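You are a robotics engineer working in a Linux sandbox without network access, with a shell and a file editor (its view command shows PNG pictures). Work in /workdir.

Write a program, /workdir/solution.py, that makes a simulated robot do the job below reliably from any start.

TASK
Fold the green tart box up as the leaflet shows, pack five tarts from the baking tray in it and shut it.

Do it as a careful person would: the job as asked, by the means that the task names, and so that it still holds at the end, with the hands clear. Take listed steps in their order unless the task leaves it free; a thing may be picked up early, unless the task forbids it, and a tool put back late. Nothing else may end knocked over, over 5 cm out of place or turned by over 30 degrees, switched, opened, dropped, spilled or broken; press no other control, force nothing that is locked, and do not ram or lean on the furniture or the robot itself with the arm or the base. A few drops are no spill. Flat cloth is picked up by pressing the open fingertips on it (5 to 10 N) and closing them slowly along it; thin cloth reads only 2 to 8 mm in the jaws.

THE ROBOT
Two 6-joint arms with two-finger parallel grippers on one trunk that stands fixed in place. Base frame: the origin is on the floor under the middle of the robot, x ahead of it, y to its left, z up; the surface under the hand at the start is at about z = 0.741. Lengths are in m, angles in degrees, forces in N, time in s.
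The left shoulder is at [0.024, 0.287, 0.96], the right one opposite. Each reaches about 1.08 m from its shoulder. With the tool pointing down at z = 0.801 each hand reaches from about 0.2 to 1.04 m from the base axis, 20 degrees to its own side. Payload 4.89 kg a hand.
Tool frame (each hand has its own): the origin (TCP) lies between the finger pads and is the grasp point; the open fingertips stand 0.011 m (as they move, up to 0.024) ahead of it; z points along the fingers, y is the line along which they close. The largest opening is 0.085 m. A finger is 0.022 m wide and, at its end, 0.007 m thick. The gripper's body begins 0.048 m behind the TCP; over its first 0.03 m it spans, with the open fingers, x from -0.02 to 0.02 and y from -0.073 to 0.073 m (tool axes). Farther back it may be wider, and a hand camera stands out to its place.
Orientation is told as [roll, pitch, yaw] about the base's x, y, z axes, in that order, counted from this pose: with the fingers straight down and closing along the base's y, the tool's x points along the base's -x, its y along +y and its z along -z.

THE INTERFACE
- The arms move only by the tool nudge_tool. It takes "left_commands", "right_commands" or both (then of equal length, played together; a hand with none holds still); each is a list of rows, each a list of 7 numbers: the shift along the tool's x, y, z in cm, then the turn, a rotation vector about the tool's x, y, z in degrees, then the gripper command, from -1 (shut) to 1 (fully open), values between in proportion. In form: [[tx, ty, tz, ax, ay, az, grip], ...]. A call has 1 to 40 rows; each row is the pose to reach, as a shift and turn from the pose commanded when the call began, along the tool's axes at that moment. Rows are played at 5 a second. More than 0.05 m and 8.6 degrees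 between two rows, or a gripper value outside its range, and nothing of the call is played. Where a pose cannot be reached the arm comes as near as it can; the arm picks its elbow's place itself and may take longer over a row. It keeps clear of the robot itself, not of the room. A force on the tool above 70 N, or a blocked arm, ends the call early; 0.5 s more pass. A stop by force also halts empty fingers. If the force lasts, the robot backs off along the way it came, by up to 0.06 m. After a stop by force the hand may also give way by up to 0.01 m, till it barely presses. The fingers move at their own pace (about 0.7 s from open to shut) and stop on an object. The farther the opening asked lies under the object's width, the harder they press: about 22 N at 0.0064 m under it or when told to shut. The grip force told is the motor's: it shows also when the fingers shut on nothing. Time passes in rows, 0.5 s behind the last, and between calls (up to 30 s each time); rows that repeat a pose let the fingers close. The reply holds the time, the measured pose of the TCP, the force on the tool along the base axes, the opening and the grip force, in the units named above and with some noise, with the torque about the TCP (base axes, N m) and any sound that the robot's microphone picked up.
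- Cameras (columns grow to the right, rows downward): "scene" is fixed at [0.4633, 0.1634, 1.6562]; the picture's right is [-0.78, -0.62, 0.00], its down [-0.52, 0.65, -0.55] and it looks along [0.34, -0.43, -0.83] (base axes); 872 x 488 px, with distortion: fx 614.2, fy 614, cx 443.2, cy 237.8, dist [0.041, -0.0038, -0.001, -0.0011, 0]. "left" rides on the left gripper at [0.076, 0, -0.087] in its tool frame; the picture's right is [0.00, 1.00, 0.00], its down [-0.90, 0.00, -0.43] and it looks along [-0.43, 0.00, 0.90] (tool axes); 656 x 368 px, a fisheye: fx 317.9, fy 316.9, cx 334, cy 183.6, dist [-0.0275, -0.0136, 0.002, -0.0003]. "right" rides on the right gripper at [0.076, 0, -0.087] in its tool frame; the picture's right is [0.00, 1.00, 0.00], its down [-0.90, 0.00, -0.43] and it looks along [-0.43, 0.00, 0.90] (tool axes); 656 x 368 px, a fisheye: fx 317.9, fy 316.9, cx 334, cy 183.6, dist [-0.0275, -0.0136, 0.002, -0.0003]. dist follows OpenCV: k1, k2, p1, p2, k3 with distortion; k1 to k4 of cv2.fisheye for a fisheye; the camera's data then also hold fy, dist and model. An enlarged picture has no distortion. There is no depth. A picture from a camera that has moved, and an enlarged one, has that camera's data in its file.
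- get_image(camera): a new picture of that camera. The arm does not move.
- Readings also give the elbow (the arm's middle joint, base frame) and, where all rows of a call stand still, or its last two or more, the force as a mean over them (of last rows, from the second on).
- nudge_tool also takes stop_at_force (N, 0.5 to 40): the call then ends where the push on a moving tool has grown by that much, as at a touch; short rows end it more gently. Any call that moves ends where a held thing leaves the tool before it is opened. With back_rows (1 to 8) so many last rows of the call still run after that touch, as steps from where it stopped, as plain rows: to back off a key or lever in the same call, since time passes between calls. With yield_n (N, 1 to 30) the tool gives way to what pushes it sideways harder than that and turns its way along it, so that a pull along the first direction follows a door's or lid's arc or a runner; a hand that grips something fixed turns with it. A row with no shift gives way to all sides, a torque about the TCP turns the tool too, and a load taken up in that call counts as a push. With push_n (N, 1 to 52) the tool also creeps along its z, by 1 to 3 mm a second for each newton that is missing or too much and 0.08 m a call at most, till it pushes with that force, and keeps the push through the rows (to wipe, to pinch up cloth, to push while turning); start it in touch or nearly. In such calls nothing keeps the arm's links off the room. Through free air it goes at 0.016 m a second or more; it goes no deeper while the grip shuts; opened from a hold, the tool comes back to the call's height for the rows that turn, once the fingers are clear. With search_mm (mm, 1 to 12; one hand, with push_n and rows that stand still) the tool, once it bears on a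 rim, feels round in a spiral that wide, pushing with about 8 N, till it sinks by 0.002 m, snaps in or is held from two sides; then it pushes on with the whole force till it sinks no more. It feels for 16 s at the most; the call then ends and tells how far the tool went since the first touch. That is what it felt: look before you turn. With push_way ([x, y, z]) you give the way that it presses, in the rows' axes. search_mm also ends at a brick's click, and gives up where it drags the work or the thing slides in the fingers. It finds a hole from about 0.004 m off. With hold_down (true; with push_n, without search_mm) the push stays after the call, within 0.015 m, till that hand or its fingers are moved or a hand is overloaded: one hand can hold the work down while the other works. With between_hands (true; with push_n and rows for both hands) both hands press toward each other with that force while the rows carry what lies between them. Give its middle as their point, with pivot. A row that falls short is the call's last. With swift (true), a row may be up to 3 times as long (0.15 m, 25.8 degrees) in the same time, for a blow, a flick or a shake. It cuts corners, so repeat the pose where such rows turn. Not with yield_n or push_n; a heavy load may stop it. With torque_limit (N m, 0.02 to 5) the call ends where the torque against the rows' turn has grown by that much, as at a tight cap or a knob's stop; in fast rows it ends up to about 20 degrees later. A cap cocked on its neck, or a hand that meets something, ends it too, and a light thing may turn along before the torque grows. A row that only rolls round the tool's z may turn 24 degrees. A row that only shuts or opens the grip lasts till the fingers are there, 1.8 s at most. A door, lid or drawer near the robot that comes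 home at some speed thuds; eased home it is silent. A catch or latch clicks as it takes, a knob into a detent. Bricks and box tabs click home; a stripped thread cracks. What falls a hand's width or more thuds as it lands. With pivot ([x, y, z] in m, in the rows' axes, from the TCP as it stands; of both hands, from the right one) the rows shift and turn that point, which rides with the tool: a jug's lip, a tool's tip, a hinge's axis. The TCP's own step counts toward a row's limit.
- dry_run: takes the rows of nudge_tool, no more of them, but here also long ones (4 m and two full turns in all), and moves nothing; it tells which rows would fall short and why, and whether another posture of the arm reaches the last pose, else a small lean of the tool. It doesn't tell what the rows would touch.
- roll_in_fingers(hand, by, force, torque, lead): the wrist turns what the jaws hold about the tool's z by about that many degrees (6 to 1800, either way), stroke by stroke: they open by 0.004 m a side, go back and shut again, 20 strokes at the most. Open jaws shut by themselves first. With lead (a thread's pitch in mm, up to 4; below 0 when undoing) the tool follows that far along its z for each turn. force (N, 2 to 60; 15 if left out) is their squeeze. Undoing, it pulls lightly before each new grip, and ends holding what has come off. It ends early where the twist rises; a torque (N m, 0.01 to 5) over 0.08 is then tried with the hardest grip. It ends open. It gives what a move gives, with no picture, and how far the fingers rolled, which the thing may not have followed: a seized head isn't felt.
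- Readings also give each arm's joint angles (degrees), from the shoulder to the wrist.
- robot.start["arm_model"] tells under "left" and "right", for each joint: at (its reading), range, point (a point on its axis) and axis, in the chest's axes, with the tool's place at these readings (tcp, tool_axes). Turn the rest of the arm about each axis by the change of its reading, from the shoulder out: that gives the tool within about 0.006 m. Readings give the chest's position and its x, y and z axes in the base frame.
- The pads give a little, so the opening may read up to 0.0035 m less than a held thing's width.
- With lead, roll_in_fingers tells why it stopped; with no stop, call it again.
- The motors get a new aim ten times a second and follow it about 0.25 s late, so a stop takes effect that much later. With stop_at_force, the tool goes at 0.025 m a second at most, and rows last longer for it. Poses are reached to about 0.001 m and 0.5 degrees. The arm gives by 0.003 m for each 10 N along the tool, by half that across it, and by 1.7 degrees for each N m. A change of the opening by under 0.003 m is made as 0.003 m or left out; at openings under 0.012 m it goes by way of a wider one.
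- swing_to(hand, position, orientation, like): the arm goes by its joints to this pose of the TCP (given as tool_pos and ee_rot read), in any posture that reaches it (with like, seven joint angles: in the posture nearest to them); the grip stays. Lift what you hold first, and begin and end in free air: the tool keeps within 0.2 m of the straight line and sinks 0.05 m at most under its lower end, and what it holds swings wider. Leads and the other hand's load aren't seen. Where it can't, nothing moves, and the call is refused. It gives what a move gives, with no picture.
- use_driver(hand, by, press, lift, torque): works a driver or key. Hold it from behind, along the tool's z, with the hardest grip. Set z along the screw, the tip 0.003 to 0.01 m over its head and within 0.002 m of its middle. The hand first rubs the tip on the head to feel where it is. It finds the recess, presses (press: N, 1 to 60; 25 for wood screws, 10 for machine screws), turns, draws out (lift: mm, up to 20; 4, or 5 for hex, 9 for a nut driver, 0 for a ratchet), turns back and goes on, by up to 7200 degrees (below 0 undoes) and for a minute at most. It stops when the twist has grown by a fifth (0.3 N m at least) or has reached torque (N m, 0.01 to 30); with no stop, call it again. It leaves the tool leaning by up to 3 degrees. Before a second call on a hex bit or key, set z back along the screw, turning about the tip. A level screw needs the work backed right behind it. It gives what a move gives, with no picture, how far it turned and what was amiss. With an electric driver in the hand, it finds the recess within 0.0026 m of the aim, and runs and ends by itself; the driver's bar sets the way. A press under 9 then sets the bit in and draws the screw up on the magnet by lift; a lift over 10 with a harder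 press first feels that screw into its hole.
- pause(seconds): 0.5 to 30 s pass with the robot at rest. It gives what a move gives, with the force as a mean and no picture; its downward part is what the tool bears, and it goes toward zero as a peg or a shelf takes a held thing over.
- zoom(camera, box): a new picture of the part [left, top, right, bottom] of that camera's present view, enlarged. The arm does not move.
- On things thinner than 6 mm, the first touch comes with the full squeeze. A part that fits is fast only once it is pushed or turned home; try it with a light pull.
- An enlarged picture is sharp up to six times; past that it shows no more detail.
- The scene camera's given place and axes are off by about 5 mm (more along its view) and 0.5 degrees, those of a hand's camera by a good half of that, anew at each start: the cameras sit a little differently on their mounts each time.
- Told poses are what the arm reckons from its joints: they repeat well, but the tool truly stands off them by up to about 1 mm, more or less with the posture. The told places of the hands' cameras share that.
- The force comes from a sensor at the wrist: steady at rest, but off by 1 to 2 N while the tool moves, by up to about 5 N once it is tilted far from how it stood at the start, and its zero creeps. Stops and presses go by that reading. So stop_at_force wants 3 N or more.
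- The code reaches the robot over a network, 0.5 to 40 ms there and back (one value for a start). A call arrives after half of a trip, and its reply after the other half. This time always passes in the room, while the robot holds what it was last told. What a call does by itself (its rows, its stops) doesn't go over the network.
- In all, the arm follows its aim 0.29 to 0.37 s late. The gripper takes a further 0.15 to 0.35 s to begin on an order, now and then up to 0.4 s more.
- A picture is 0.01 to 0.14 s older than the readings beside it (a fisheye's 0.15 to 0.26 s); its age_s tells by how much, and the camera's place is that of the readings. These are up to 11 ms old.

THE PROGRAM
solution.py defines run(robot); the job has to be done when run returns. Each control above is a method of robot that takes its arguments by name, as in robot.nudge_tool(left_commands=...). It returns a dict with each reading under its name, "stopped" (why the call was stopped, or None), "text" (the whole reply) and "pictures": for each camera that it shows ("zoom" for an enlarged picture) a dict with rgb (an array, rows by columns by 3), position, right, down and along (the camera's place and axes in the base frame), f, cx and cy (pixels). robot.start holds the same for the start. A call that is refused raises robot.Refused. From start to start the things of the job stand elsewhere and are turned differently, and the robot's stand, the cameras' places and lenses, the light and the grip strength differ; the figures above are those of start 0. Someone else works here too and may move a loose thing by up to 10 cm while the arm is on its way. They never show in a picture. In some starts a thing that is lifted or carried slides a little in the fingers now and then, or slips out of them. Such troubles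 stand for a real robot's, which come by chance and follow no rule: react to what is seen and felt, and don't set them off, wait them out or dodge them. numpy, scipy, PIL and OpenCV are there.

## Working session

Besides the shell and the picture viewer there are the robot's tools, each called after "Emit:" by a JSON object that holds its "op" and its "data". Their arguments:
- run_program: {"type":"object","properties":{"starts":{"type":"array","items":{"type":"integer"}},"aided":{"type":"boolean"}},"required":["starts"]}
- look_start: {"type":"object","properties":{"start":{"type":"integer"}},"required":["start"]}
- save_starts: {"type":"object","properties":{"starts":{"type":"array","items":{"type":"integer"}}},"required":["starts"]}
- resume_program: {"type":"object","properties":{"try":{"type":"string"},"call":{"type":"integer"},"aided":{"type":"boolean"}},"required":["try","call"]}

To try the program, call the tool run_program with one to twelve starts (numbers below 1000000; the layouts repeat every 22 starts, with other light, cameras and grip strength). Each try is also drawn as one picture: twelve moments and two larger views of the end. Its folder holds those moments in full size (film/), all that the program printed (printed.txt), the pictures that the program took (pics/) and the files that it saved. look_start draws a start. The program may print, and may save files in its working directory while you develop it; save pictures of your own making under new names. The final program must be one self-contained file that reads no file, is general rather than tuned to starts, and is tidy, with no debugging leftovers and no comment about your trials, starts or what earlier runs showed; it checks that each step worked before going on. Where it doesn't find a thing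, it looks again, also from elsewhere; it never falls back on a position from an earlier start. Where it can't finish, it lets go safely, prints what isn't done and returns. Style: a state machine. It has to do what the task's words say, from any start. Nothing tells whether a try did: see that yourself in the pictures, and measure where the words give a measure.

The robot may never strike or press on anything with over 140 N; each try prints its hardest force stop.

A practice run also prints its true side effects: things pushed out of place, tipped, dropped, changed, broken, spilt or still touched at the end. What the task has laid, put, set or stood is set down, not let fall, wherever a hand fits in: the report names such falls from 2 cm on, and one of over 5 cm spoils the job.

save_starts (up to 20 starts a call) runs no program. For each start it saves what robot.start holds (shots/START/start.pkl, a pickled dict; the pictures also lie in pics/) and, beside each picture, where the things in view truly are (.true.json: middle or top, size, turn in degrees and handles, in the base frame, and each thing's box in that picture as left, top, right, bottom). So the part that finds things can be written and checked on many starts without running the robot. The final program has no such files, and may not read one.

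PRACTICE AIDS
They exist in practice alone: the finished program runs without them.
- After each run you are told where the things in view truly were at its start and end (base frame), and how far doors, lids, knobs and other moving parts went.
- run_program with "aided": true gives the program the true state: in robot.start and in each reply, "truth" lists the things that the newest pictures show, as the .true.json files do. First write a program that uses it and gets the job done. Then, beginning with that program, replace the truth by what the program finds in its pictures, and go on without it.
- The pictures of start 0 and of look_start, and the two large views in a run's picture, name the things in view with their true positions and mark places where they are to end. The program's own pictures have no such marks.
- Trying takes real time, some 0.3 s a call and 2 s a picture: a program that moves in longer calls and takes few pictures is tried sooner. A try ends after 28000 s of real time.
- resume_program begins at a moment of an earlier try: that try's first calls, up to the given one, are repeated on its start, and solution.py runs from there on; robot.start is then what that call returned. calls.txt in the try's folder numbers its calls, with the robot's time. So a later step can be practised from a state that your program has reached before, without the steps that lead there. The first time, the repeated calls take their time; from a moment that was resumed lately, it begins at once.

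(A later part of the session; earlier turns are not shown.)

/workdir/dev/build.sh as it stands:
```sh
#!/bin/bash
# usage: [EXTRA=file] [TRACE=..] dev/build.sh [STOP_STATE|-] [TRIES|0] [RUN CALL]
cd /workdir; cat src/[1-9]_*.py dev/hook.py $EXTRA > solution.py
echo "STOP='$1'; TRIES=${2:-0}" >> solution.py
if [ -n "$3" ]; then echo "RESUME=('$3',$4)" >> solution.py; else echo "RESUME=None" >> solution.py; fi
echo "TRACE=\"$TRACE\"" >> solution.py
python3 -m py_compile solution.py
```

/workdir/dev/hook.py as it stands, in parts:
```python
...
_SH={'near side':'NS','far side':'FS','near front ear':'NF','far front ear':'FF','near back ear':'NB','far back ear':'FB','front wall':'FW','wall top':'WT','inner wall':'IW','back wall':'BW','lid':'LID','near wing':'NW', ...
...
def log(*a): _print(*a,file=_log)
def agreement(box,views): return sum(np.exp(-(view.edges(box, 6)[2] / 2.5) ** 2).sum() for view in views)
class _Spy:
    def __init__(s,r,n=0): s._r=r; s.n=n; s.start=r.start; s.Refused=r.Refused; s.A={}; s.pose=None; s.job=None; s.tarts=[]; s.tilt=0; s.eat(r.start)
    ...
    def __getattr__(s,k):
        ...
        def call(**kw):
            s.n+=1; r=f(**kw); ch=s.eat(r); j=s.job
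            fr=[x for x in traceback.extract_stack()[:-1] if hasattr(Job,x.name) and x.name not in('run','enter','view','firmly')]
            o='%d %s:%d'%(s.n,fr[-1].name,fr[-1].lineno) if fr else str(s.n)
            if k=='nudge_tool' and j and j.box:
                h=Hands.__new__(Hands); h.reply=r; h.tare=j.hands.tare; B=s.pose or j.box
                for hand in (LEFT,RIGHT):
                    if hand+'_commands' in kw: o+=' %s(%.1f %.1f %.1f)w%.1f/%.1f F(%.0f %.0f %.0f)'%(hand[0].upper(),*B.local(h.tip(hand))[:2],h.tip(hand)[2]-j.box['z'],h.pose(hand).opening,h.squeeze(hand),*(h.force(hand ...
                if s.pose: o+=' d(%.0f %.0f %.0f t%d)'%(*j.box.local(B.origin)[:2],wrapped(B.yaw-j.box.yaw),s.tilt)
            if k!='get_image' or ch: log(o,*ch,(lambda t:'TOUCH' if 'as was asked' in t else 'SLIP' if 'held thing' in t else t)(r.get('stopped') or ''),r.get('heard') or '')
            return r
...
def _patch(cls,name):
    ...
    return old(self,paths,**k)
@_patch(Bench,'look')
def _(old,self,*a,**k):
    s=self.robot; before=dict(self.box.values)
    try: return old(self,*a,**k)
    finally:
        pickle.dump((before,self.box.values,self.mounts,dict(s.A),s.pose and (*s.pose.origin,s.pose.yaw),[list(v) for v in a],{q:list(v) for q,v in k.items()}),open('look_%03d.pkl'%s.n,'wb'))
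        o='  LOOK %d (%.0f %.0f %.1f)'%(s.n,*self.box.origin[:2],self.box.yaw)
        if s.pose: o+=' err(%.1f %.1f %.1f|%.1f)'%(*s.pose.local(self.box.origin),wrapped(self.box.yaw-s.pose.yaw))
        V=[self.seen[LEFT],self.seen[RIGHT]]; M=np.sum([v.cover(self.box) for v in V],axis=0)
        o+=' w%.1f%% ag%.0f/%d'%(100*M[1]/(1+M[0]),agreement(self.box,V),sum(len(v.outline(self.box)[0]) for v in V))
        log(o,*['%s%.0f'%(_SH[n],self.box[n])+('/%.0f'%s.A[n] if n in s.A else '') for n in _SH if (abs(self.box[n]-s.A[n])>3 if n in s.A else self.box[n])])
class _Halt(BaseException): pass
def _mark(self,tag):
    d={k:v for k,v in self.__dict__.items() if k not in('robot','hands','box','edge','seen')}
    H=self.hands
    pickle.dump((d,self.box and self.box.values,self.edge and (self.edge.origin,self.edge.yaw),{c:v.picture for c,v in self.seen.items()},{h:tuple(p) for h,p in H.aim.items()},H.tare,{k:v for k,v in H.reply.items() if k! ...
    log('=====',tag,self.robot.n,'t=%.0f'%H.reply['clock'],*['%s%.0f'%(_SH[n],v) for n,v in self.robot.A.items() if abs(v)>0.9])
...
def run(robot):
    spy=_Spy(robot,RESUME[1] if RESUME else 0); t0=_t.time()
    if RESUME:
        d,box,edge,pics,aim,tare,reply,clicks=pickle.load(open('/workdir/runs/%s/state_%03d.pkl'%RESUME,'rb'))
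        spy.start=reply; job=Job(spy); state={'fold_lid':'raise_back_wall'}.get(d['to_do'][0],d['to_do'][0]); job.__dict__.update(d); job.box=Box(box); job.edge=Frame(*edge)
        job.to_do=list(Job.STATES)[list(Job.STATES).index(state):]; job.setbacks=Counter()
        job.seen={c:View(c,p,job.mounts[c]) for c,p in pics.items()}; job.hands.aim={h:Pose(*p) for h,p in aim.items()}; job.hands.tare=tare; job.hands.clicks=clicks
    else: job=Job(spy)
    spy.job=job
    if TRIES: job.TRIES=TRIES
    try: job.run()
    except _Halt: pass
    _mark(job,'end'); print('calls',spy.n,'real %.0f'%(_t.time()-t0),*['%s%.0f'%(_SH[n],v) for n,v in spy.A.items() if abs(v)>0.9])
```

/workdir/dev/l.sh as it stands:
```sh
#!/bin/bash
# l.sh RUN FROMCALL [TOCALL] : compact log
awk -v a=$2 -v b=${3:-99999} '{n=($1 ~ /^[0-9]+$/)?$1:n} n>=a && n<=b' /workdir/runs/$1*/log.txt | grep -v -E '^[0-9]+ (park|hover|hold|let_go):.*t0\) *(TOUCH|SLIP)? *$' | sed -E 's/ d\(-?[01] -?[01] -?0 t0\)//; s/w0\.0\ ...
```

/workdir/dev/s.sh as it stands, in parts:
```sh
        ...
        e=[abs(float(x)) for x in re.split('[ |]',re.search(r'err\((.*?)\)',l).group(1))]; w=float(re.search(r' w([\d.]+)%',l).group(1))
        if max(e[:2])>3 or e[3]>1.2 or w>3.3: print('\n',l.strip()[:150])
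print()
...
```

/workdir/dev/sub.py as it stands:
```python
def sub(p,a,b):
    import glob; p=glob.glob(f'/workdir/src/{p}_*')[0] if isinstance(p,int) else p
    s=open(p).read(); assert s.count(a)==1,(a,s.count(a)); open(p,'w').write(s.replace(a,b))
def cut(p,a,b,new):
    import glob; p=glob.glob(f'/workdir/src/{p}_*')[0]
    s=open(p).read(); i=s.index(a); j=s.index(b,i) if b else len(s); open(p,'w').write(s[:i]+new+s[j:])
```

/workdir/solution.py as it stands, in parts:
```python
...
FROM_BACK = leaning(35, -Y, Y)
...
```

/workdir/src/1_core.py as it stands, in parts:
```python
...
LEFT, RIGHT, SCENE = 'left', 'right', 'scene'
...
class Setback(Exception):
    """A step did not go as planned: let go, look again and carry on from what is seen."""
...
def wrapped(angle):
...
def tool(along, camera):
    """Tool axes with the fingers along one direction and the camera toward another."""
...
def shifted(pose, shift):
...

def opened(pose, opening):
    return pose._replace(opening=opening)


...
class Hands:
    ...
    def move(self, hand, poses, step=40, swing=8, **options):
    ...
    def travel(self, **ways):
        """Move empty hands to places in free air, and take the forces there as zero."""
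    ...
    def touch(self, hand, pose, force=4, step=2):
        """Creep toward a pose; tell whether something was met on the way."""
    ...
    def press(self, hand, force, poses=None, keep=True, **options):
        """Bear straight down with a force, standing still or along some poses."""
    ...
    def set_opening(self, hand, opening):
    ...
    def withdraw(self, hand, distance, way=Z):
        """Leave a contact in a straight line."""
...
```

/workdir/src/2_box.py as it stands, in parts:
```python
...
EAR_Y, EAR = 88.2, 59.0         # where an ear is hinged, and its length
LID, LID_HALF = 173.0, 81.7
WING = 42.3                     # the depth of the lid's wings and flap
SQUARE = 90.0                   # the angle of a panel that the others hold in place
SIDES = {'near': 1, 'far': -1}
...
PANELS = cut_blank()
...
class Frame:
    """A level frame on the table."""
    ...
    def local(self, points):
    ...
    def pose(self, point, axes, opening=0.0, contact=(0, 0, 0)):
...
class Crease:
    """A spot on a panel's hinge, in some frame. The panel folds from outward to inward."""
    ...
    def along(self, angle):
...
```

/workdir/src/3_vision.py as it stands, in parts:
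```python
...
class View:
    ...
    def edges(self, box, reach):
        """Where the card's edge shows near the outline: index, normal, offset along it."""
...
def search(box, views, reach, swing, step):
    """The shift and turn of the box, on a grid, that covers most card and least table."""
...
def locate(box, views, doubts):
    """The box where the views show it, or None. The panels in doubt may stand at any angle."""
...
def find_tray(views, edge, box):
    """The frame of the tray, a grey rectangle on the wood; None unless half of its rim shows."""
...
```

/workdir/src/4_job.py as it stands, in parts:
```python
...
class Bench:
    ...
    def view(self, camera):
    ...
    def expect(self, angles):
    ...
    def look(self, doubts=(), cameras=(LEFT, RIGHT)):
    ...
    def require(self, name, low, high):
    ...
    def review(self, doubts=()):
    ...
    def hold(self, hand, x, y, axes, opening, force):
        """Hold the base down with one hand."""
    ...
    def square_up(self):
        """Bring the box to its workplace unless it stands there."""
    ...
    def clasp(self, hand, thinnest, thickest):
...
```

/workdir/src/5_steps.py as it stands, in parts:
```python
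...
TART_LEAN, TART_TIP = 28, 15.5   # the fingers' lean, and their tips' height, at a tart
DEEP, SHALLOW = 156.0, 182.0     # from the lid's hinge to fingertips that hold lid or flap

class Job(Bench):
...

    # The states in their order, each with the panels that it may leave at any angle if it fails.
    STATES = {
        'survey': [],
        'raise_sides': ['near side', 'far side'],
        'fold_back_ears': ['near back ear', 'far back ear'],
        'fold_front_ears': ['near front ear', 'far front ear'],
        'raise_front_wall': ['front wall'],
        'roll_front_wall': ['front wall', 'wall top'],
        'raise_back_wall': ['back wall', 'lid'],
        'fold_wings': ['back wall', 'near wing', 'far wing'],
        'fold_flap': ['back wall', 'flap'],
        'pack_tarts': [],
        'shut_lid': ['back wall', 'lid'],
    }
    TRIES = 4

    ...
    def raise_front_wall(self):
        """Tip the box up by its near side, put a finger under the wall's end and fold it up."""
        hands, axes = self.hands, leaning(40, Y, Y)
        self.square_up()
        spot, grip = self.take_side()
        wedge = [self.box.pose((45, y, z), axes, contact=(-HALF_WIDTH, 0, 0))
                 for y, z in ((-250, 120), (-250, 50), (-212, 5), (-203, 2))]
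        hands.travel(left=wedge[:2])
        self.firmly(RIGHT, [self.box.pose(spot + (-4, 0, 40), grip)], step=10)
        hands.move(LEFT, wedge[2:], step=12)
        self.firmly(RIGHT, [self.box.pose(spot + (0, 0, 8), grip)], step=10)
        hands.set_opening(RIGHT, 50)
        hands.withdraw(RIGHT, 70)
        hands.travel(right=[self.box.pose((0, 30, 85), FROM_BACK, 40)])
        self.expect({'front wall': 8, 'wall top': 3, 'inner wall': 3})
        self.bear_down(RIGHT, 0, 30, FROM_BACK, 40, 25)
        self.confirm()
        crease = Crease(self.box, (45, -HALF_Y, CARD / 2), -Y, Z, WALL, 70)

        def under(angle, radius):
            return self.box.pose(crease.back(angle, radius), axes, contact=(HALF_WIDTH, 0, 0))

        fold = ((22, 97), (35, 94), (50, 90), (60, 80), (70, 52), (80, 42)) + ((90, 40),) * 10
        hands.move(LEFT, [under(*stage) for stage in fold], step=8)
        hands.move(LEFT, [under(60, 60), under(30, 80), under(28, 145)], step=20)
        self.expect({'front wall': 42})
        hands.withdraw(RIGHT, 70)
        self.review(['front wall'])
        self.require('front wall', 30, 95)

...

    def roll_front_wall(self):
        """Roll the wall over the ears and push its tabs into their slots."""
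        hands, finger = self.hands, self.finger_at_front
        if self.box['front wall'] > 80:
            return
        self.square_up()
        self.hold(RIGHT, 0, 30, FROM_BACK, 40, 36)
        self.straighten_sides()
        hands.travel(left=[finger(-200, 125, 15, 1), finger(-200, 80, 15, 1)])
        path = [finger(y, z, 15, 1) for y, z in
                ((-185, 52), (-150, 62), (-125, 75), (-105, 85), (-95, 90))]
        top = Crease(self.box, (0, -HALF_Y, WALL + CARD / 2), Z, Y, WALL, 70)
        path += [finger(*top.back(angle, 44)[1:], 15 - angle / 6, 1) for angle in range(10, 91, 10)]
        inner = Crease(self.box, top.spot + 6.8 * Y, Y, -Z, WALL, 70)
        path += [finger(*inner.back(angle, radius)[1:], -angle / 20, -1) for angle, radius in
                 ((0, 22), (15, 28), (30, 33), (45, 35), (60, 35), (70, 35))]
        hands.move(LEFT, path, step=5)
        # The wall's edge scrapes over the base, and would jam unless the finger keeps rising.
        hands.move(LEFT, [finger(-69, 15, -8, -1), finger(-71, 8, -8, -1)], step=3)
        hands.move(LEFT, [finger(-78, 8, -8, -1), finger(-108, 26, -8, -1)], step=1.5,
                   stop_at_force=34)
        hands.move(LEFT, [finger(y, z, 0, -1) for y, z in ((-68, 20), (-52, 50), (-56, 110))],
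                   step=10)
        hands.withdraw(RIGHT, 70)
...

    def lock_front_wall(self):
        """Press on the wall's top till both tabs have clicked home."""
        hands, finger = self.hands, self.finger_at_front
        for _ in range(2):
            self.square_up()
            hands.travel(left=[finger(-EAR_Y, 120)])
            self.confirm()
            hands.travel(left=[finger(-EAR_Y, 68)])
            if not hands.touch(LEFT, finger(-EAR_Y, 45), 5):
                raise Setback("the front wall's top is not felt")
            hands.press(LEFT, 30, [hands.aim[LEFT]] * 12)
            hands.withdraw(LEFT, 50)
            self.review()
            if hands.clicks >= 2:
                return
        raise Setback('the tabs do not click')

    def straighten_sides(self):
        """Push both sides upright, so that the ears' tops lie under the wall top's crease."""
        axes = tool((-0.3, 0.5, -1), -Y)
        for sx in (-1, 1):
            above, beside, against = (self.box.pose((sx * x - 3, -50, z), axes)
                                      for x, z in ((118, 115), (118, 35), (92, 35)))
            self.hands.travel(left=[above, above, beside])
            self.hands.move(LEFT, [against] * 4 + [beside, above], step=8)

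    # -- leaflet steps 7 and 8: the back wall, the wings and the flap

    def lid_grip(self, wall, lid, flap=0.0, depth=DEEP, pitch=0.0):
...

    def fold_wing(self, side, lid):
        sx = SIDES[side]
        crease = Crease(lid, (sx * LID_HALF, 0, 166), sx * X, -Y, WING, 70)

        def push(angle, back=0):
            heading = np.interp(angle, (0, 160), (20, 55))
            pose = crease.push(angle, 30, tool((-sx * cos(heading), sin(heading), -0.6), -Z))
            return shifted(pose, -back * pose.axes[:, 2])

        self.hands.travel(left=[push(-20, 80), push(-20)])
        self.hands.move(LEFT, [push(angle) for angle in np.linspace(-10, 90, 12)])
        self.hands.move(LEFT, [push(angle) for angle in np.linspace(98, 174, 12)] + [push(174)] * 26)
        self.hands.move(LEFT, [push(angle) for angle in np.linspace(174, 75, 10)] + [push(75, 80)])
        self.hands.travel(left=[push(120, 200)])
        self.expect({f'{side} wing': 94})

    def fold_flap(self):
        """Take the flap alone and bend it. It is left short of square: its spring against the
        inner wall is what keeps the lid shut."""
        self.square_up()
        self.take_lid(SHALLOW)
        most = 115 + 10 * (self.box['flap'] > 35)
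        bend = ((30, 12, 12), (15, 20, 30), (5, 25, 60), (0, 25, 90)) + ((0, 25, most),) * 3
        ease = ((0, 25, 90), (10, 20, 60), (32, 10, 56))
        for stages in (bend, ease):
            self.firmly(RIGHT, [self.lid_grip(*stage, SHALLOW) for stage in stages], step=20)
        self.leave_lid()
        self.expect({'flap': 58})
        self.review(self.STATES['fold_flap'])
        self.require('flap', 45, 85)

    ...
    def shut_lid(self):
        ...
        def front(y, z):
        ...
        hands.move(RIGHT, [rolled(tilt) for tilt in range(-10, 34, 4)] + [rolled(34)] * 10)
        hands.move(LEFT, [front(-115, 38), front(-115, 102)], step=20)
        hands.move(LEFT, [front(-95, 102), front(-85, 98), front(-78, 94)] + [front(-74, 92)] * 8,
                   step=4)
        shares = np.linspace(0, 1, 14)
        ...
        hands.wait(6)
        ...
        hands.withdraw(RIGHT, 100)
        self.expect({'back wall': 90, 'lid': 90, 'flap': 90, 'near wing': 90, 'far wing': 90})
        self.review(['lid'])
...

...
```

```bash
cd /workdir && cat > /tmp/e.py <<'E'
exec(open('/workdir/dev/sub.py').read())
cut(5,'''    def roll_front_wall(''','''        hands.travel(left=[finger(-200, 125''','''    def lock_front_wall(self):
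        """Roll the wall over the ears, and press on its top till both tabs have clicked home."""
        hands, finger = self.hands, self.finger_at_front
        self.square_up()
        self.hold(RIGHT, 0, 30, FROM_BACK, 40, 36)
        if self.box['front wall'] < 80:
            self.straighten_sides()
            self.roll_front_wall()
        hands.travel(left=[finger(-EAR_Y, 130)])
        self.expect({'front wall': 89, 'wall top': 80, 'inner wall': 100})
        self.box = self.look(self.STATES['lock_front_wall'])
        self.require('front wall', 80, 100)
        hands.travel(left=[finger(-EAR_Y, 68)])
        if not hands.touch(LEFT, finger(-EAR_Y, 45), 5):
            raise Setback("the front wall's top is not felt")
        for force in (28, 42):
            hands.press(LEFT, force, [hands.aim[LEFT]] * 12)
            if hands.clicks >= 2:
                break
        hands.withdraw(LEFT, 50)
        hands.withdraw(RIGHT, 70)
        self.review(['front wall'])
        self.require('front wall', 80, 100)
        self.expect(dict.fromkeys(LOCKED, SQUARE))

    def roll_front_wall(self):
        hands, finger = self.hands, self.finger_at_front
''')
cut(5,'''        hands.withdraw(RIGHT, 70)
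        self.review(self.STATES['roll_front_wall'])''','''    def straighten_sides''','\n')
sub(5,"'roll_front_wall': ['front wall', 'wall top'],","'lock_front_wall': ['front wall'],")
sub(5,"DEEP, SHALLOW =","""LOCKED = ('near side', 'far side', 'near front ear', 'far front ear', 'front wall', 'wall top',
          'inner wall')
DEEP, SHALLOW =""")
sub(5,"self.expect({'back wall': 90, 'lid': 90, 'flap': 90, 'near wing': 90, 'far wing': 90})","self.expect({**dict.fromkeys(PANELS, SQUARE), 'lid': 89})")
h='/workdir/dev/hook.py'
sub(h,"if hand+'_commands' in kw: o+=","if hand+'_commands' not in kw and np.linalg.norm(h.force(hand))>6: o+=' %s[%.0f %.0f %.0f]'%(hand[0],*(h.force(hand)@B.axes))\n                    if hand+'_commands' in kw: o+=")
s=open(h).read(); i=s.index("@_patch(Bench,'look')"); j=s.index("class _Halt")
s=s[:i]+'''@_patch(Bench,'look')
def _(old,self,*a,**k):
    s=self.robot; before=dict(self.box.values); b=self.box
    try: b=old(self,*a,**k); return b
    finally:
        with open('look_%03d.pkl'%s.n,'wb') as f: pickle.dump((before,b.values,self.mounts,dict(s.A),s.pose and (*s.pose.origin,s.pose.yaw),[list(v) for v in a],{q:list(v) for q,v in k.items()}),f)
        o='  LOOK %d (%.0f %.0f %.1f)'%(s.n,*b.origin[:2],b.yaw)
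        if s.pose: o+=' err(%.1f %.1f %.1f|%.1f)'%(*s.pose.local(b.origin),wrapped(b.yaw-s.pose.yaw))
        o+=' ag%.2f'%agreement(b,[self.seen[c] for c in k.get('cameras',(LEFT,RIGHT))])
        log(o,*['%s%.0f'%(_SH[n],b[n])+('/%.0f'%s.A[n] if n in s.A else '') for n in _SH if 'cameras' not in k and (abs(b[n]-s.A[n])>(10 if 'ear' in n[5:] or b[n]==90 else 3) if n in s.A else b[n] not in(0,90))])
'''+s[j:]
s=s.replace("def agreement(box,views): return sum(np.exp(-(view.edges(box, 6)[2] / 2.5) ** 2).sum() for view in views)\n","")
s=s.replace("""if k not in('robot','hands','box','edge','seen')}""","""if k not in('robot','hands','box','edge','seen','tray')}; d['_tray']=self.tray and (self.tray.origin,self.tray.yaw)""")
s=s.replace("{'fold_lid':'raise_back_wall'}","{'roll_front_wall':'lock_front_wall'}")
s=s.replace("job.hands.clicks=clicks\n","job.hands.clicks=clicks\n        job.tray=Frame(*d['_tray']) if d.get('_tray') else find_tray([job.seen[LEFT]],job.edge,job.box)\n")
open(h,'w').write(s)
sub('/workdir/dev/s.sh',"w=float(re.search(r' w([\\d.]+)%',l).group(1))","w=float(re.search(r' ag([\\d.]+)',l).group(1))")
sub('/workdir/dev/s.sh',"or w>3.3","or w<0.8")
E
python3 /tmp/e.py; dev/l.sh 064_start0 203 285 | cut -c1-150
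```

```text
204 take_lid:1054 R(3.3 322.8 222.7)w60.1/0.2 F(2 1 -1) d(0 1 1 t0)
  LOOK 206 (695 -220 183.5) err(0.9 -1.3 0.4|-0.5) w1.4% ag337/435 NB80/85 WT68/84 IW100/95
207 take_lid:1056 R(2.3 244.5 147.1)w60.1/0.1 F(0 -1 1)
208 clasp:734 R(2.3 241.1 143.2)w2.7/17.0 F(0 0 1)
209 fold_wings:1124 R(0.3 108.7 205.6)w2.7/16.9 F(-3 -1 1) LID17 BW73 NB88 FB88
210 fold_wing:1147 L(105.0 145.5 166.0) F(5 0 1) d(-1 1 1 t0)
211 fold_wing:1148 L(102.7 103.1 165.8) F(5 2 -1) d(-30 0 -13 t1) NW53
212 fold_wing:1149 L(62.0 96.6 165.3) F(1 -4 -1) d(-10 -3 0 t2) NW164 LID21 BW68
213 fold_wing:1150 L(160.4 43.4 206.1) F(-3 0 -1) d(-8 -2 0 t2) NW96
214 fold_wing:1151 L(198.3 -44.0 267.2) F(-2 -1 -1) d(-8 -2 0 t2)
215 fold_wings:1128 R(5.3 115.1 205.9)w3.1/17.2 F(-2 -2 2) d(-5 -6 0 t1)
216 fold_wings:1128 R(4.9 111.5 206.4)w3.1/17.5 F(-3 0 3) d(-5 -3 0 t1) BW70
217 fold_wings:1128 R(4.6 110.9 206.7)w3.1/16.8 F(-1 1 2) d(-5 -3 0 t1)
218 fold_wing:1147 L(-100.8 149.0 167.5) F(-2 0 1) d(-3 -2 -1 t1)
219 fold_wing:1148 L(-100.7 119.1 165.0) F(-6 6 -1) d(39 -2 18 t0) FWG26
220 fold_wing:1149 L(-129.1 119.4 157.2) F(-20 5 -13) d(74 -13 3 t15) FWG103 LID26 BW61
221 fold_wing:1150 L(-220.0 60.6 207.4) F(3 -1 -1) d(69 -17 0 t17) FL2 LID39 FWG60 BW50
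222 fold_wing:1151 L(-258.7 -27.4 268.4) F(2 -1 -1) d(69 -17 0 t17)
223 fold_wings:1130 L(-379.8 -89.2 261.4) F(1 3 0) d(69 -17 1 t17)
224 fold_wings:1131 R(-61.8 131.3 206.7)w3.1/17.2 F(-3 1 4) d(64 -23 1 t16) BW48
225 fold_wings:1131 R(-55.6 128.4 206.1)w2.7/17.8 F(-4 -1 3) d(56 -20 1 t14)
226 fold_wings:1131 R(-55.9 122.2 207.4)w3.1/17.1 F(-4 0 4) d(54 -12 0 t14) BW51
227 fold_wings:1132 R(-32.1 246.3 143.9)w2.7/17.1 F(0 -1 1) d(76 5 10 t10) LID18 BW29 FB83 NB83
228 leave_lid:1086 R(-16.1 248.6 147.8)w60.8/0.0 F(0 -1 1) d(74 8 13 t0)
229 leave_lid:1087 R(-2.1 309.1 212.6)w60.8/0.2 F(0 -1 1) d(74 7 13 t0)
  LOOK 232 (623 -232 196.3) err(-1.8 0.1 0.4|-0.7) w0.1% ag274/310 WT62/84 IW100/95 BW32/29 LID13/17
>> fold_wings: the far wing stands at 60 degrees
  LOOK 237 (624 -231 196.3) err(-2.2 -0.6 0.4|-0.7) w0.1% ag265/296 WT61/84 IW100/95
===== fold_wings 237 t=542 NS89 NF90 FW90 WT84 NB83 IW95 BW29 FS89 FF90 NW96 LID17 FB83 FWG60
  LOOK 240 (624 -230 196.2) err(-3.3 -1.4 0.4|-0.6) w1.2% ag233/306 FS93/89 WT59/84 IW100/95 NW92/96
241 take_side:727 R(83.3 33.8 61.9)w24.2/0.1 F(0 0 0) d(3 1 1 t0)
242 take_side:728 R(83.2 18.9 20.5)w24.2/0.0 F(-1 1 0) d(3 1 1 t0)
243 clasp:734 R(86.8 18.8 20.4)w3.1/16.8 F(-1 1 0) d(-1 2 0 t0)
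244 carry:745 R(86.7 18.6 19.9)w3.1/17.2 F(1 1 1) d(-70 19 -14 t0)
245 carry:747 R(86.8 19.0 21.2)w35.9/0.0 F(1 1 0) d(0 2 0 t0)
246 carry:748 R(86.9 18.9 81.2)w35.9/0.1 F(1 1 0) d(0 2 0 t0)
  LOOK 249 (696 -227 181.8) err(0.5 -1.0 0.4|-0.2) w0.1% ag334/389 NB80/84 WT47/84 IW100/95
250 take_lid:1054 R(1.6 325.6 218.3)w60.1/0.1 F(1 2 -1)
  LOOK 252 (697 -227 181.9) err(0.2 -1.6 0.4|-0.1) w0.8% ag397/547 NB80/84 WT51/84 IW100/95 BW36/29 LID9/17 FWG53/60
253 take_lid:1056 R(0.1 247.0 144.4)w60.1/0.1 F(0 0 1) d(0 2 0 t0)
254 clasp:734 R(0.2 246.0 140.4)w2.7/17.3 F(0 0 1) d(0 -1 0 t1) FL-1 LID15
255 fold_wings:1124 R(0.3 115.3 206.0)w2.7/17.4 F(-3 -1 1) d(-1 -7 0 t1) LID26 BW63 FB87 NB88
256 fold_wings:1128 R(0.4 115.4 205.8)w2.7/16.9 F(-2 -2 1) d(-1 -6 0 t1)
257 fold_wings:1128 R(1.1 115.2 206.1)w2.7/17.1 F(-3 0 0) d(-2 -6 0 t1)
258 fold_wings:1128 R(0.3 115.3 206.5)w2.7/16.4 F(-3 2 1) d(-1 -6 0 t1)
259 fold_wing:1147 L(-98.8 153.5 166.5) F(0 -2 0) d(-1 -6 0 t1)
260 fold_wing:1148 L(-92.8 88.7 166.5) F(-3 1 -1) d(2 -7 1 t1) FWG83
261 fold_wing:1149 L(-57.7 96.9 167.0) F(-5 -3 -1) d(2 -2 -1 t1) FWG161
262 fold_wing:1150 L(-154.2 46.8 206.9) F(-1 0 0) d(-1 -5 0 t1) FWG94
263 fold_wing:1151 L(-192.6 -40.6 269.2) F(-1 -1 -1) d(-1 -5 0 t1)
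264 fold_wings:1130 L(-308.6 -106.6 260.4) F(0 3 0) d(-1 -5 0 t1)
265 fold_wings:1131 R(-0.2 115.4 206.5)w2.7/18.0 F(-3 1 1) d(-1 -6 0 t1)
266 fold_wings:1131 R(0.2 115.0 206.0)w2.7/17.9 F(-3 0 -0) d(0 -6 0 t1)
267 fold_wings:1131 R(0.0 114.6 205.8)w2.7/17.2 F(-4 -1 1) d(0 -6 0 t1)
268 fold_wings:1132 R(0.4 241.3 144.3)w2.7/17.4 F(0 0 -0) LID12 BW34 FB84 NB84
269 leave_lid:1086 R(0.5 245.2 148.4)w60.5/0.0 F(0 -1 0)
270 leave_lid:1087 R(0.9 308.0 212.3)w60.5/0.1 F(0 0 1)
  LOOK 273 (697 -225 181.9) err(0.1 -0.5 0.4|-0.1) w0.1% ag329/386 NB80/84 WT43/84 IW100/95
===== fold_flap 273 t=621 NS89 NF90 FW90 WT84 NB84 IW95 BW34 FS89 FF90 NW96 LID13 FB84 FWG94
274 take_lid:1054 R(0.4 318.7 228.2)w60.1/0.0 F(2 1 -0)
  LOOK 276 (698 -224 182.4) err(-0.7 -2.0 0.4|0.4) w0.6% ag393/512 NB80/84 WT46/84 IW100/95 BW40/34 LID5/13 FWG99/94
277 take_lid:1056 R(-2.5 258.9 168.8)w60.1/0.1 F(0 0 0) d(1 2 0 t0)
278 clasp:734 R(-2.5 255.3 164.7)w2.7/16.6 F(0 0 0) d(1 2 0 t0) FL-2
279 fold_flap:1163 R(-1.7 285.8 80.9)w2.7/17.0 F(-4 -2 1) d(5 6 1 t25) FL116 LID20 BW29
280 fold_flap:1163 R(-0.8 261.3 153.4)w2.7/16.9 F(-3 0 0) d(4 1 1 t0) FL55 LID15
281 leave_lid:1086 R(-5.0 260.5 159.1)w60.5/0.1 F(-3 0 0) d(4 1 0 t0)
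282 leave_lid:1087 R(-5.5 247.7 247.3)w60.5/0.0 F(-3 -1 -0) d(4 1 0 t0)
  LOOK 285 (694 -223 182.4) err(0.2 -1.0 0.4|0.4) w0.1% ag326/372 NB80/83 WT40/84 IW100/95
===== pack_tarts 285 t=644 NS89 NF90 FW90 WT84 NB83 IW95 BW29 FS89 FF90 NW96 LID15 FB83 FWG94 FL55
```

```bash
cd /workdir && for d in runs/064_* runs/063_start8 runs/063_start11 runs/059_start17 runs/05*_start5; do echo $d $(grep -o 'w0.0/[0-9.]*' $d/log.txt | cut -d/ -f2 | sort -n | tail -1); done; cat > /tmp/e.py <<'E'
exec(open('/workdir/dev/sub.py').read())
cut(5,'''    def fold_wing(self''','''    def fold_flap(''','''    def fold_wing(self, side, lid):
        """Bend a wing square between the fingers, which spares the right hand's grip the twist
        of a fresh crease. Then push it on, nearly flat, so that it springs back to square."""
        hands, sx, angle = self.hands, SIDES[side], self.box[f'{side} wing']
        crease = Crease(lid, (sx * LID_HALF, 0, 166), sx * X, -Y, WING, 70)

        def axes(heading):
            return tool(-crease.along(heading) - 0.6 * Z, -Z)

        def pinch(angle, opening=0.0):
            return lid.pose(crease.spot + 11 * crease.along(angle) - 16 * Z, axes(angle), opening)

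        def push(angle):
            return crease.push(angle, 30, axes(np.interp(angle, (0, 160), (20, 55))))

        if angle < 35:
            hands.travel(left=[backed(pinch(20, 76), 90)] * 2 + [pinch(20, 76)])
            hands.move(LEFT, [pinch(20, 30)] * 2 + [pinch(20)] * 4)
            self.clasp(LEFT, 1, 12)
            hands.move(LEFT, [pinch(angle) for angle in (*range(26, 93, 6), *[92] * 6, 76, 60, 45)])
            hands.set_opening(LEFT, 40)
            hands.withdraw(LEFT, 70, -hands.aim[LEFT].axes[:, 2])
        hands.travel(left=[backed(push(10), 70)] * 4 + [push(10)])
        hands.move(LEFT, [push(angle) for angle in np.linspace(20, 90, 9)])
        hands.move(LEFT, [push(angle) for angle in np.linspace(98, 174, 12)] + [push(174)] * 26)
        hands.move(LEFT, [push(angle) for angle in np.linspace(174, 75, 10)] + [backed(push(75), 80)])
        hands.travel(left=[backed(push(120), 200)])
        self.expect({f'{side} wing': 94})

''')
sub(1,'''def opened(''','''def backed(pose, distance):
    return shifted(pose, -distance * pose.axes[:, 2])


def opened(''')
E
python3 /tmp/e.py; TRACE='pinch(angle) for' dev/build.sh pack_tarts 1 064_start0 203
```

```text
runs/064_start0 18.5
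runs/064_start14
runs/064_start16
runs/064_start2 29.6
runs/063_start8 29.4
runs/063_start11 18.5
runs/059_start17 32.9
runs/05*_start5grep: runs/05*_start5/log.txt: No such file or directory
```

Emit:
{"op": "resume_program", "data": {"try": "064_start0", "call": 203, "aided": true}}

```text
start 0: the program ran to its end; ended at 609 s after 77 calls; force stops 0; side effects: none; picture: runs/065_start0/film.png
truly, at the start (base frame, m): green tart box middle [0.733, -0.329, 0.742], turned -160.0 degrees; tart middle [0.866, 0.014, 0.756], turned -3.0 degrees; green tart box inside top [0.733, -0.331, 0.744], turned -160.0 degrees; tart middle [0.939, -0.002, 0.756], turned 97.0 degrees; tart middle [0.85, -0.056, 0.756], turned 47.0 degrees; tart middle [0.793, 0.031, 0.756], turned -103.0 degrees; tart middle [0.777, -0.04, 0.756], turned -53.0 degrees; green tart box right side middle [0.627, -0.368, 0.742], turned to 0.0 degrees (shut 90.0, open 0.0); green tart box right front ear middle [0.587, -0.257, 0.742], turned to -0.0 degrees (shut 90.0, open 0.0); green tart box front wall middle [0.692, -0.219, 0.742], turned to -0.0 degrees (shut 90.0, open 0.0); green tart box wall top middle [0.682, -0.192, 0.742], turned to -0.0 degrees (shut 90.0, open 0.0); green tart box right back ear middle [0.668, -0.477, 0.742], turned to 0.0 degrees (shut 90.0, open 0.0); green tart box inner wall middle [0.673, -0.165, 0.742], turned to 0.0 degrees (shut 90.0, open 0.0); green tart box back wall middle [0.773, -0.439, 0.742], turned to -0.0 degrees (shut 90.0, open 0.0); green tart box left side middle [0.838, -0.291, 0.742], turned to 0.0 degrees (shut 90.0, open 0.0); green tart box left front ear middle [0.798, -0.18, 0.742], turned to -0.0 degrees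 (shut 90.0, open 0.0)
truly, at the end (base frame, m): green tart box middle [0.688, -0.218, 0.742], turned -175.0 degrees; tart middle [0.866, 0.014, 0.756], turned -3.0 degrees; green tart box inside top [0.689, -0.22, 0.744], turned -175.0 degrees; tart middle [0.939, -0.002, 0.756], turned 97.0 degrees; tart middle [0.85, -0.056, 0.756], turned 47.0 degrees; tart middle [0.793, 0.031, 0.756], turned -103.0 degrees; tart middle [0.777, -0.04, 0.756], turned -53.0 degrees; green tart box lid flap middle [0.712, -0.482, 0.902], turned to 56.4 degrees (shut 90.0, open 0.0); green tart box left lid wing middle [0.785, -0.401, 0.843], turned to 94.9 degrees (shut 90.0, open 0.0); green tart box lid middle [0.706, -0.418, 0.826], turned to 6.9 degrees (shut 90.0, open 0.0); green tart box right lid wing middle [0.626, -0.415, 0.843], turned to 96.3 degrees (shut 90.0, open 0.0); green tart box wall top middle [0.681, -0.13, 0.794], turned to 84.5 degrees (shut 90.0, open 0.0); green tart box left back ear middle [0.755, -0.304, 0.769], turned to 83.6 degrees (shut 90.0, open 0.0); green tart box back wall middle [0.698, -0.331, 0.756], turned to 32.9 degrees (shut 90.0, open 0.0); green tart box front wall middle [0.68, -0.127, 0.768], turned to 89.5 degrees (shut 90.0, open 0.0); green tart box inner wall middle [0.681, -0.134, 0.769], turned to 94.7 degrees (shut 90.0, open 0.0)
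truly, parts that move: green tart box right side turns from 90 (shut) to 0 (open) degrees: 0 at the start, 0 to 154.9 on the way, 88.9 at the end; green tart box right front ear turns from 90 (shut) to 0 (open) degrees: -0 at the start, -59.2 to 150.9 on the way, 89.6 at the end; green tart box front wall turns from 90 (shut) to 0 (open) degrees: -0 at the start, -0 to 90.5 on the way, 89.5 at the end; green tart box wall top turns from 90 (shut) to 0 (open) degrees: -0 at the start, -0.3 to 98 on the way, 84.5 at the end; green tart box right back ear turns from 90 (shut) to 0 (open) degrees: 0 at the start, -59.1 to 151.9 on the way, 83.7 at the end; green tart box inner wall turns from 90 (shut) to 0 (open) degrees: 0 at the start, 0 to 105.1 on the way, 94.7 at the end; green tart box back wall turns from 90 (shut) to 0 (open) degrees: -0 at the start, -0.1 to 90.5 on the way, 32.9 at the end; green tart box left side turns from 90 (shut) to 0 (open) degrees: 0 at the start, 0 to 152.1 on the way, 88.9 at the end
calls 280 real 213 FL56 FWG95 LID7 NW96 WT84 FB84 BW33 FW90 IW95 FF90 NF90 NB84 NS89 FS89
```

```bash
cd /workdir && dev/l.sh 065_start0 209 280 | cut -c1-150
```

```text
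209 fold_wings:1166 R(0.6 108.7 204.9)w2.7/16.8 F(-2 -1 2) LID18 BW72 NB88 FB88 NS89 FS89
210 fold_wing:1196 L(92.5 104.8 149.1)w77.2/0.1 F(1 1 -0)
211 fold_wing:1197 L(93.0 103.4 150.0)w3.1/17.2 F(2 -3 -1) d(-2 2 -1 t0) NW18
212 clasp:761 L(93.0 103.4 150.0)w3.1/16.9 F(2 -3 -1) d(-2 2 -1 t0)
213 fold_wing:1199 L(91.8 101.2 150.3)w3.1/16.9 F(0 -2 0) d(-1 2 -1 t0) NW30
214 fold_wing:1199 L(89.8 99.2 150.1)w3.1/17.0 F(1 -3 -0) d(-1 2 -1 t0) NW42
215 fold_wing:1199 L(89.1 96.1 150.2)w3.1/16.8 F(2 -3 0) d(0 3 0 t0) NW54
216 fold_wing:1199 L(86.3 94.7 150.2)w3.1/17.6 F(2 -4 -0) d(0 2 0 t0) NW67
217 fold_wing:1199 L(84.1 94.0 150.2)w3.1/16.7 F(1 -3 0) d(0 3 0 t0) NW79
218 fold_wing:1199 L(81.4 93.9 150.0)w3.1/17.8 F(2 -4 0) d(0 3 0 t0) NW91
219 fold_wing:1199 L(81.4 93.9 150.0)w3.1/17.0 F(2 -4 1) d(0 3 0 t0)
220 fold_wing:1199 L(81.4 93.9 150.0)w3.1/17.5 F(2 -4 1) d(0 3 0 t0)
221 fold_wing:1199 L(81.3 93.9 150.0)w3.1/16.9 F(2 -4 1) d(0 3 0 t0)
222 fold_wing:1199 L(84.4 94.4 150.3)w2.7/16.9 F(1 -4 0) d(1 3 0 t0) NW76
223 fold_wing:1199 L(86.2 95.0 150.6)w2.7/16.8 F(1 -3 0) d(1 3 0 t0) NW66
224 fold_wing:1199 L(88.8 96.3 150.7)w2.7/17.5 F(2 -3 0) d(1 3 0 t0) NW53
225 fold_wing:1199 L(90.0 97.1 151.0)w3.1/17.3 F(1 -2 -0) d(0 3 0 t0) NW46
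226 fold_wing:1200 L(90.8 96.8 151.5)w40.2/0.0 F(1 -2 -0) d(0 2 0 t0)
227 fold_wing:1201 L(133.4 54.4 187.6)w40.2/0.2 F(1 -1 -0) d(0 2 0 t0)
228 fold_wing:1202 L(114.7 117.2 165.6) F(0 0 0) d(0 2 0 t0)
229 fold_wing:1203 L(94.9 81.1 166.5) F(5 1 -0) d(-2 0 -1 t0) NW80
230 fold_wing:1204 L(56.0 92.8 166.6) F(5 -5 -1) r[-6 2 2] d(-2 2 0 t0) NW164 LID18 BW72
231 fold_wing:1205 L(154.5 39.3 207.2) F(0 -1 -1) d(0 2 0 t0) NW96
232 fold_wing:1206 L(192.6 -48.8 268.3) F(2 -1 -1) d(0 2 0 t0)
233 fold_wings:1170 R(0.7 110.3 204.6)w2.7/17.8 F(-3 -3 1) d(-1 -2 0 t0) BW72
234 fold_wings:1170 R(0.5 107.4 205.1)w3.1/16.9 F(-3 1 4)
235 fold_wings:1170 R(0.4 106.2 205.2)w3.1/17.4 F(-1 4 4) d(-2 3 0 t0)
236 fold_wing:1196 L(-92.0 101.6 149.8)w76.0/0.1 F(1 1 1) d(-2 2 -1 t0)
237 fold_wing:1197 L(-91.5 104.1 149.6)w3.1/17.1 F(-2 -2 0) d(1 2 0 t0) FWG18
238 clasp:761 L(-91.6 104.2 149.6)w3.1/17.1 F(-2 -2 0) d(1 2 0 t0)
239 fold_wing:1199 L(-90.9 102.1 149.9)w3.1/16.5 F(-3 -1 0) d(1 2 0 t0) FWG30
240 fold_wing:1199 L(-89.8 100.2 150.0)w3.1/17.4 F(-2 -1 -0) d(1 2 0 t0) FWG42
241 fold_wing:1199 L(-87.9 99.1 150.1)w3.1/16.8 F(-3 0 -0) FWG55
242 fold_wing:1199 L(-86.1 98.2 150.0)w3.1/17.5 F(-3 -1 -1) d(1 2 0 t0) FWG67
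243 fold_wing:1199 L(-83.8 97.6 150.2)w3.1/17.1 F(-3 1 -1) d(1 2 0 t0) FWG79
244 fold_wing:1199 L(-81.5 97.5 150.5)w3.1/17.2 F(-3 1 -1) d(1 2 0 t0) FWG91
245 fold_wing:1199 L(-81.5 97.5 150.5)w3.1/16.9 F(-3 1 -1) d(1 2 0 t0)
246 fold_wing:1199 L(-81.6 97.5 150.5)w3.1/16.9 F(-3 1 -1) d(1 2 0 t0)
247 fold_wing:1199 L(-81.5 97.4 150.5)w3.1/17.0 F(-3 1 -1) d(1 2 0 t0)
248 fold_wing:1199 L(-84.1 98.2 150.4)w2.7/17.2 F(-3 1 -1) FWG76
249 fold_wing:1199 L(-86.1 98.2 150.2)w2.7/16.6 F(-4 1 -1) d(1 2 0 t0) FWG65
250 fold_wing:1199 L(-87.8 100.0 150.1)w3.1/17.2 F(-4 0 -0) FWG53
251 fold_wing:1199 L(-88.8 101.0 150.2)w3.1/16.9 F(-2 0 -0) FWG45
252 fold_wing:1200 L(-87.8 99.9 151.2)w40.2/0.1 F(-1 -1 -0)
253 fold_wing:1201 L(-131.0 57.7 187.2)w40.2/0.0 F(-1 0 -1)
254 fold_wing:1202 L(-113.4 120.0 166.0) F(0 0 0)
255 fold_wing:1203 L(-94.4 82.8 166.5) F(-4 3 -0) d(3 -1 1 t0) FWG81
256 fold_wing:1204 L(-56.5 91.5 166.2) F(-4 -3 -0) r[3 5 2] d(2 3 -1 t0) FWG162
257 fold_wing:1205 L(-154.0 38.5 206.7) F(0 -1 -1) d(0 3 0 t0) FWG95
258 fold_wing:1206 L(-192.9 -49.0 268.3) F(-1 -1 -1) d(0 3 0 t0)
259 fold_wings:1172 L(-309.3 -114.2 260.1) F(1 3 -0) d(0 3 0 t0)
260 fold_wings:1173 R(-0.3 109.3 204.9)w3.1/17.4 F(-3 0 1)
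261 fold_wings:1173 R(0.1 108.5 204.8)w3.1/16.9 F(-2 -1 4)
262 fold_wings:1173 R(0.2 100.6 205.4)w2.7/17.2 F(-3 -1 3) d(0 8 0 t0) FL-1 LID15 BW76
263 fold_wings:1174 R(0.6 240.3 142.7)w2.7/16.9 F(1 -1 2) d(2 1 0 t0) LID8 BW37 NB85 FB84
264 leave_lid:1127 R(0.6 244.4 146.7)w60.5/0.0 F(1 -1 1) d(2 1 0 t0)
265 leave_lid:1128 R(1.3 306.5 212.4)w60.5/0.1 F(0 0 1)
  LOOK 268 (694 -220 183.8) err(-0.4 -0.6 0.4|-0.2) ag0.97 WT70/84 IW100/95
===== fold_flap 268 t=585 FWG95 LID7 NW96 WT84 FB84 BW37 FW90 IW95 FF90 NF90 NB84 NS89 FS89
269 take_lid:1095 R(-0.3 326.7 219.4)w59.7/0.1 F(1 2 -1)
  LOOK 271 (694 -218 184.9) err(-1.2 -2.8 0.4|0.9) ag0.92
272 take_lid:1097 R(-5.1 266.2 161.8)w59.7/0.1 F(0 0 0) d(1 3 -1 t0)
273 clasp:761 R(-5.3 262.9 158.0)w3.1/17.1 F(0 0 -0) d(1 2 -1 t0)
274 fold_flap:1218 R(-3.1 293.5 80.4)w3.1/17.3 F(-3 -3 2) d(9 -1 1 t15) FL118 BW28 FB83 NB83
275 fold_flap:1218 R(-4.9 263.5 152.6)w2.7/16.7 F(-3 -2 0) d(5 -1 0 t1) FL56 BW33
276 leave_lid:1127 R(-5.0 262.3 158.4)w60.5/0.1 F(-3 -1 1) d(6 -1 0 t0) LID7
277 leave_lid:1128 R(-5.1 249.9 247.8)w60.5/0.1 F(-3 -2 1) d(6 -1 0 t0)
  LOOK 280 (689 -217 184.8) err(-0.9 -0.6 0.4|-0.2) ag0.98 WT70/84 IW100/95
===== pack_tarts 280 t=609 FL56 FWG95 LID7 NW96 WT84 FB84 BW33 FW90 IW95 FF90 NF90 NB84 NS89 FS89
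===== end 280 t=609 FL56 FWG95 LID7 NW96 WT84 FB84 BW33 FW90 IW95 FF90 NF90 NB84 NS89 FS89
>> calls 280 real 213 FL56 FWG95 LID7 NW96 WT84 FB84 BW33 FW90 IW95 FF90 NF90 NB84 NS89 FS89
```

```bash
cd /workdir && cat > /tmp/e.py <<'E'
exec(open('/workdir/dev/sub.py').read())
sub(5,"[front(-115, 38), front(-115, 102)], step=20","[front(-118, 38), front(-118, 110)], step=20")
sub(5,"""[front(-95, 102), front(-85, 98), front(-78, 94)] + [front(-74, 92)] * 8,
                   step=4)""","""[front(-98, 110), front(-92, 101), front(-78, 94)] + [front(-74, 92)] * 8,
                   step=4)""")
sub(5,"hands.move(LEFT, [pinch(20, 30)] * 2 + [pinch(20)] * 4)\n            self.clasp(LEFT, 1, 12)","self.clasp(LEFT, 1, 12)")
E
python3 /tmp/e.py
dev/build.sh - 2
```

```text
(no output)
```

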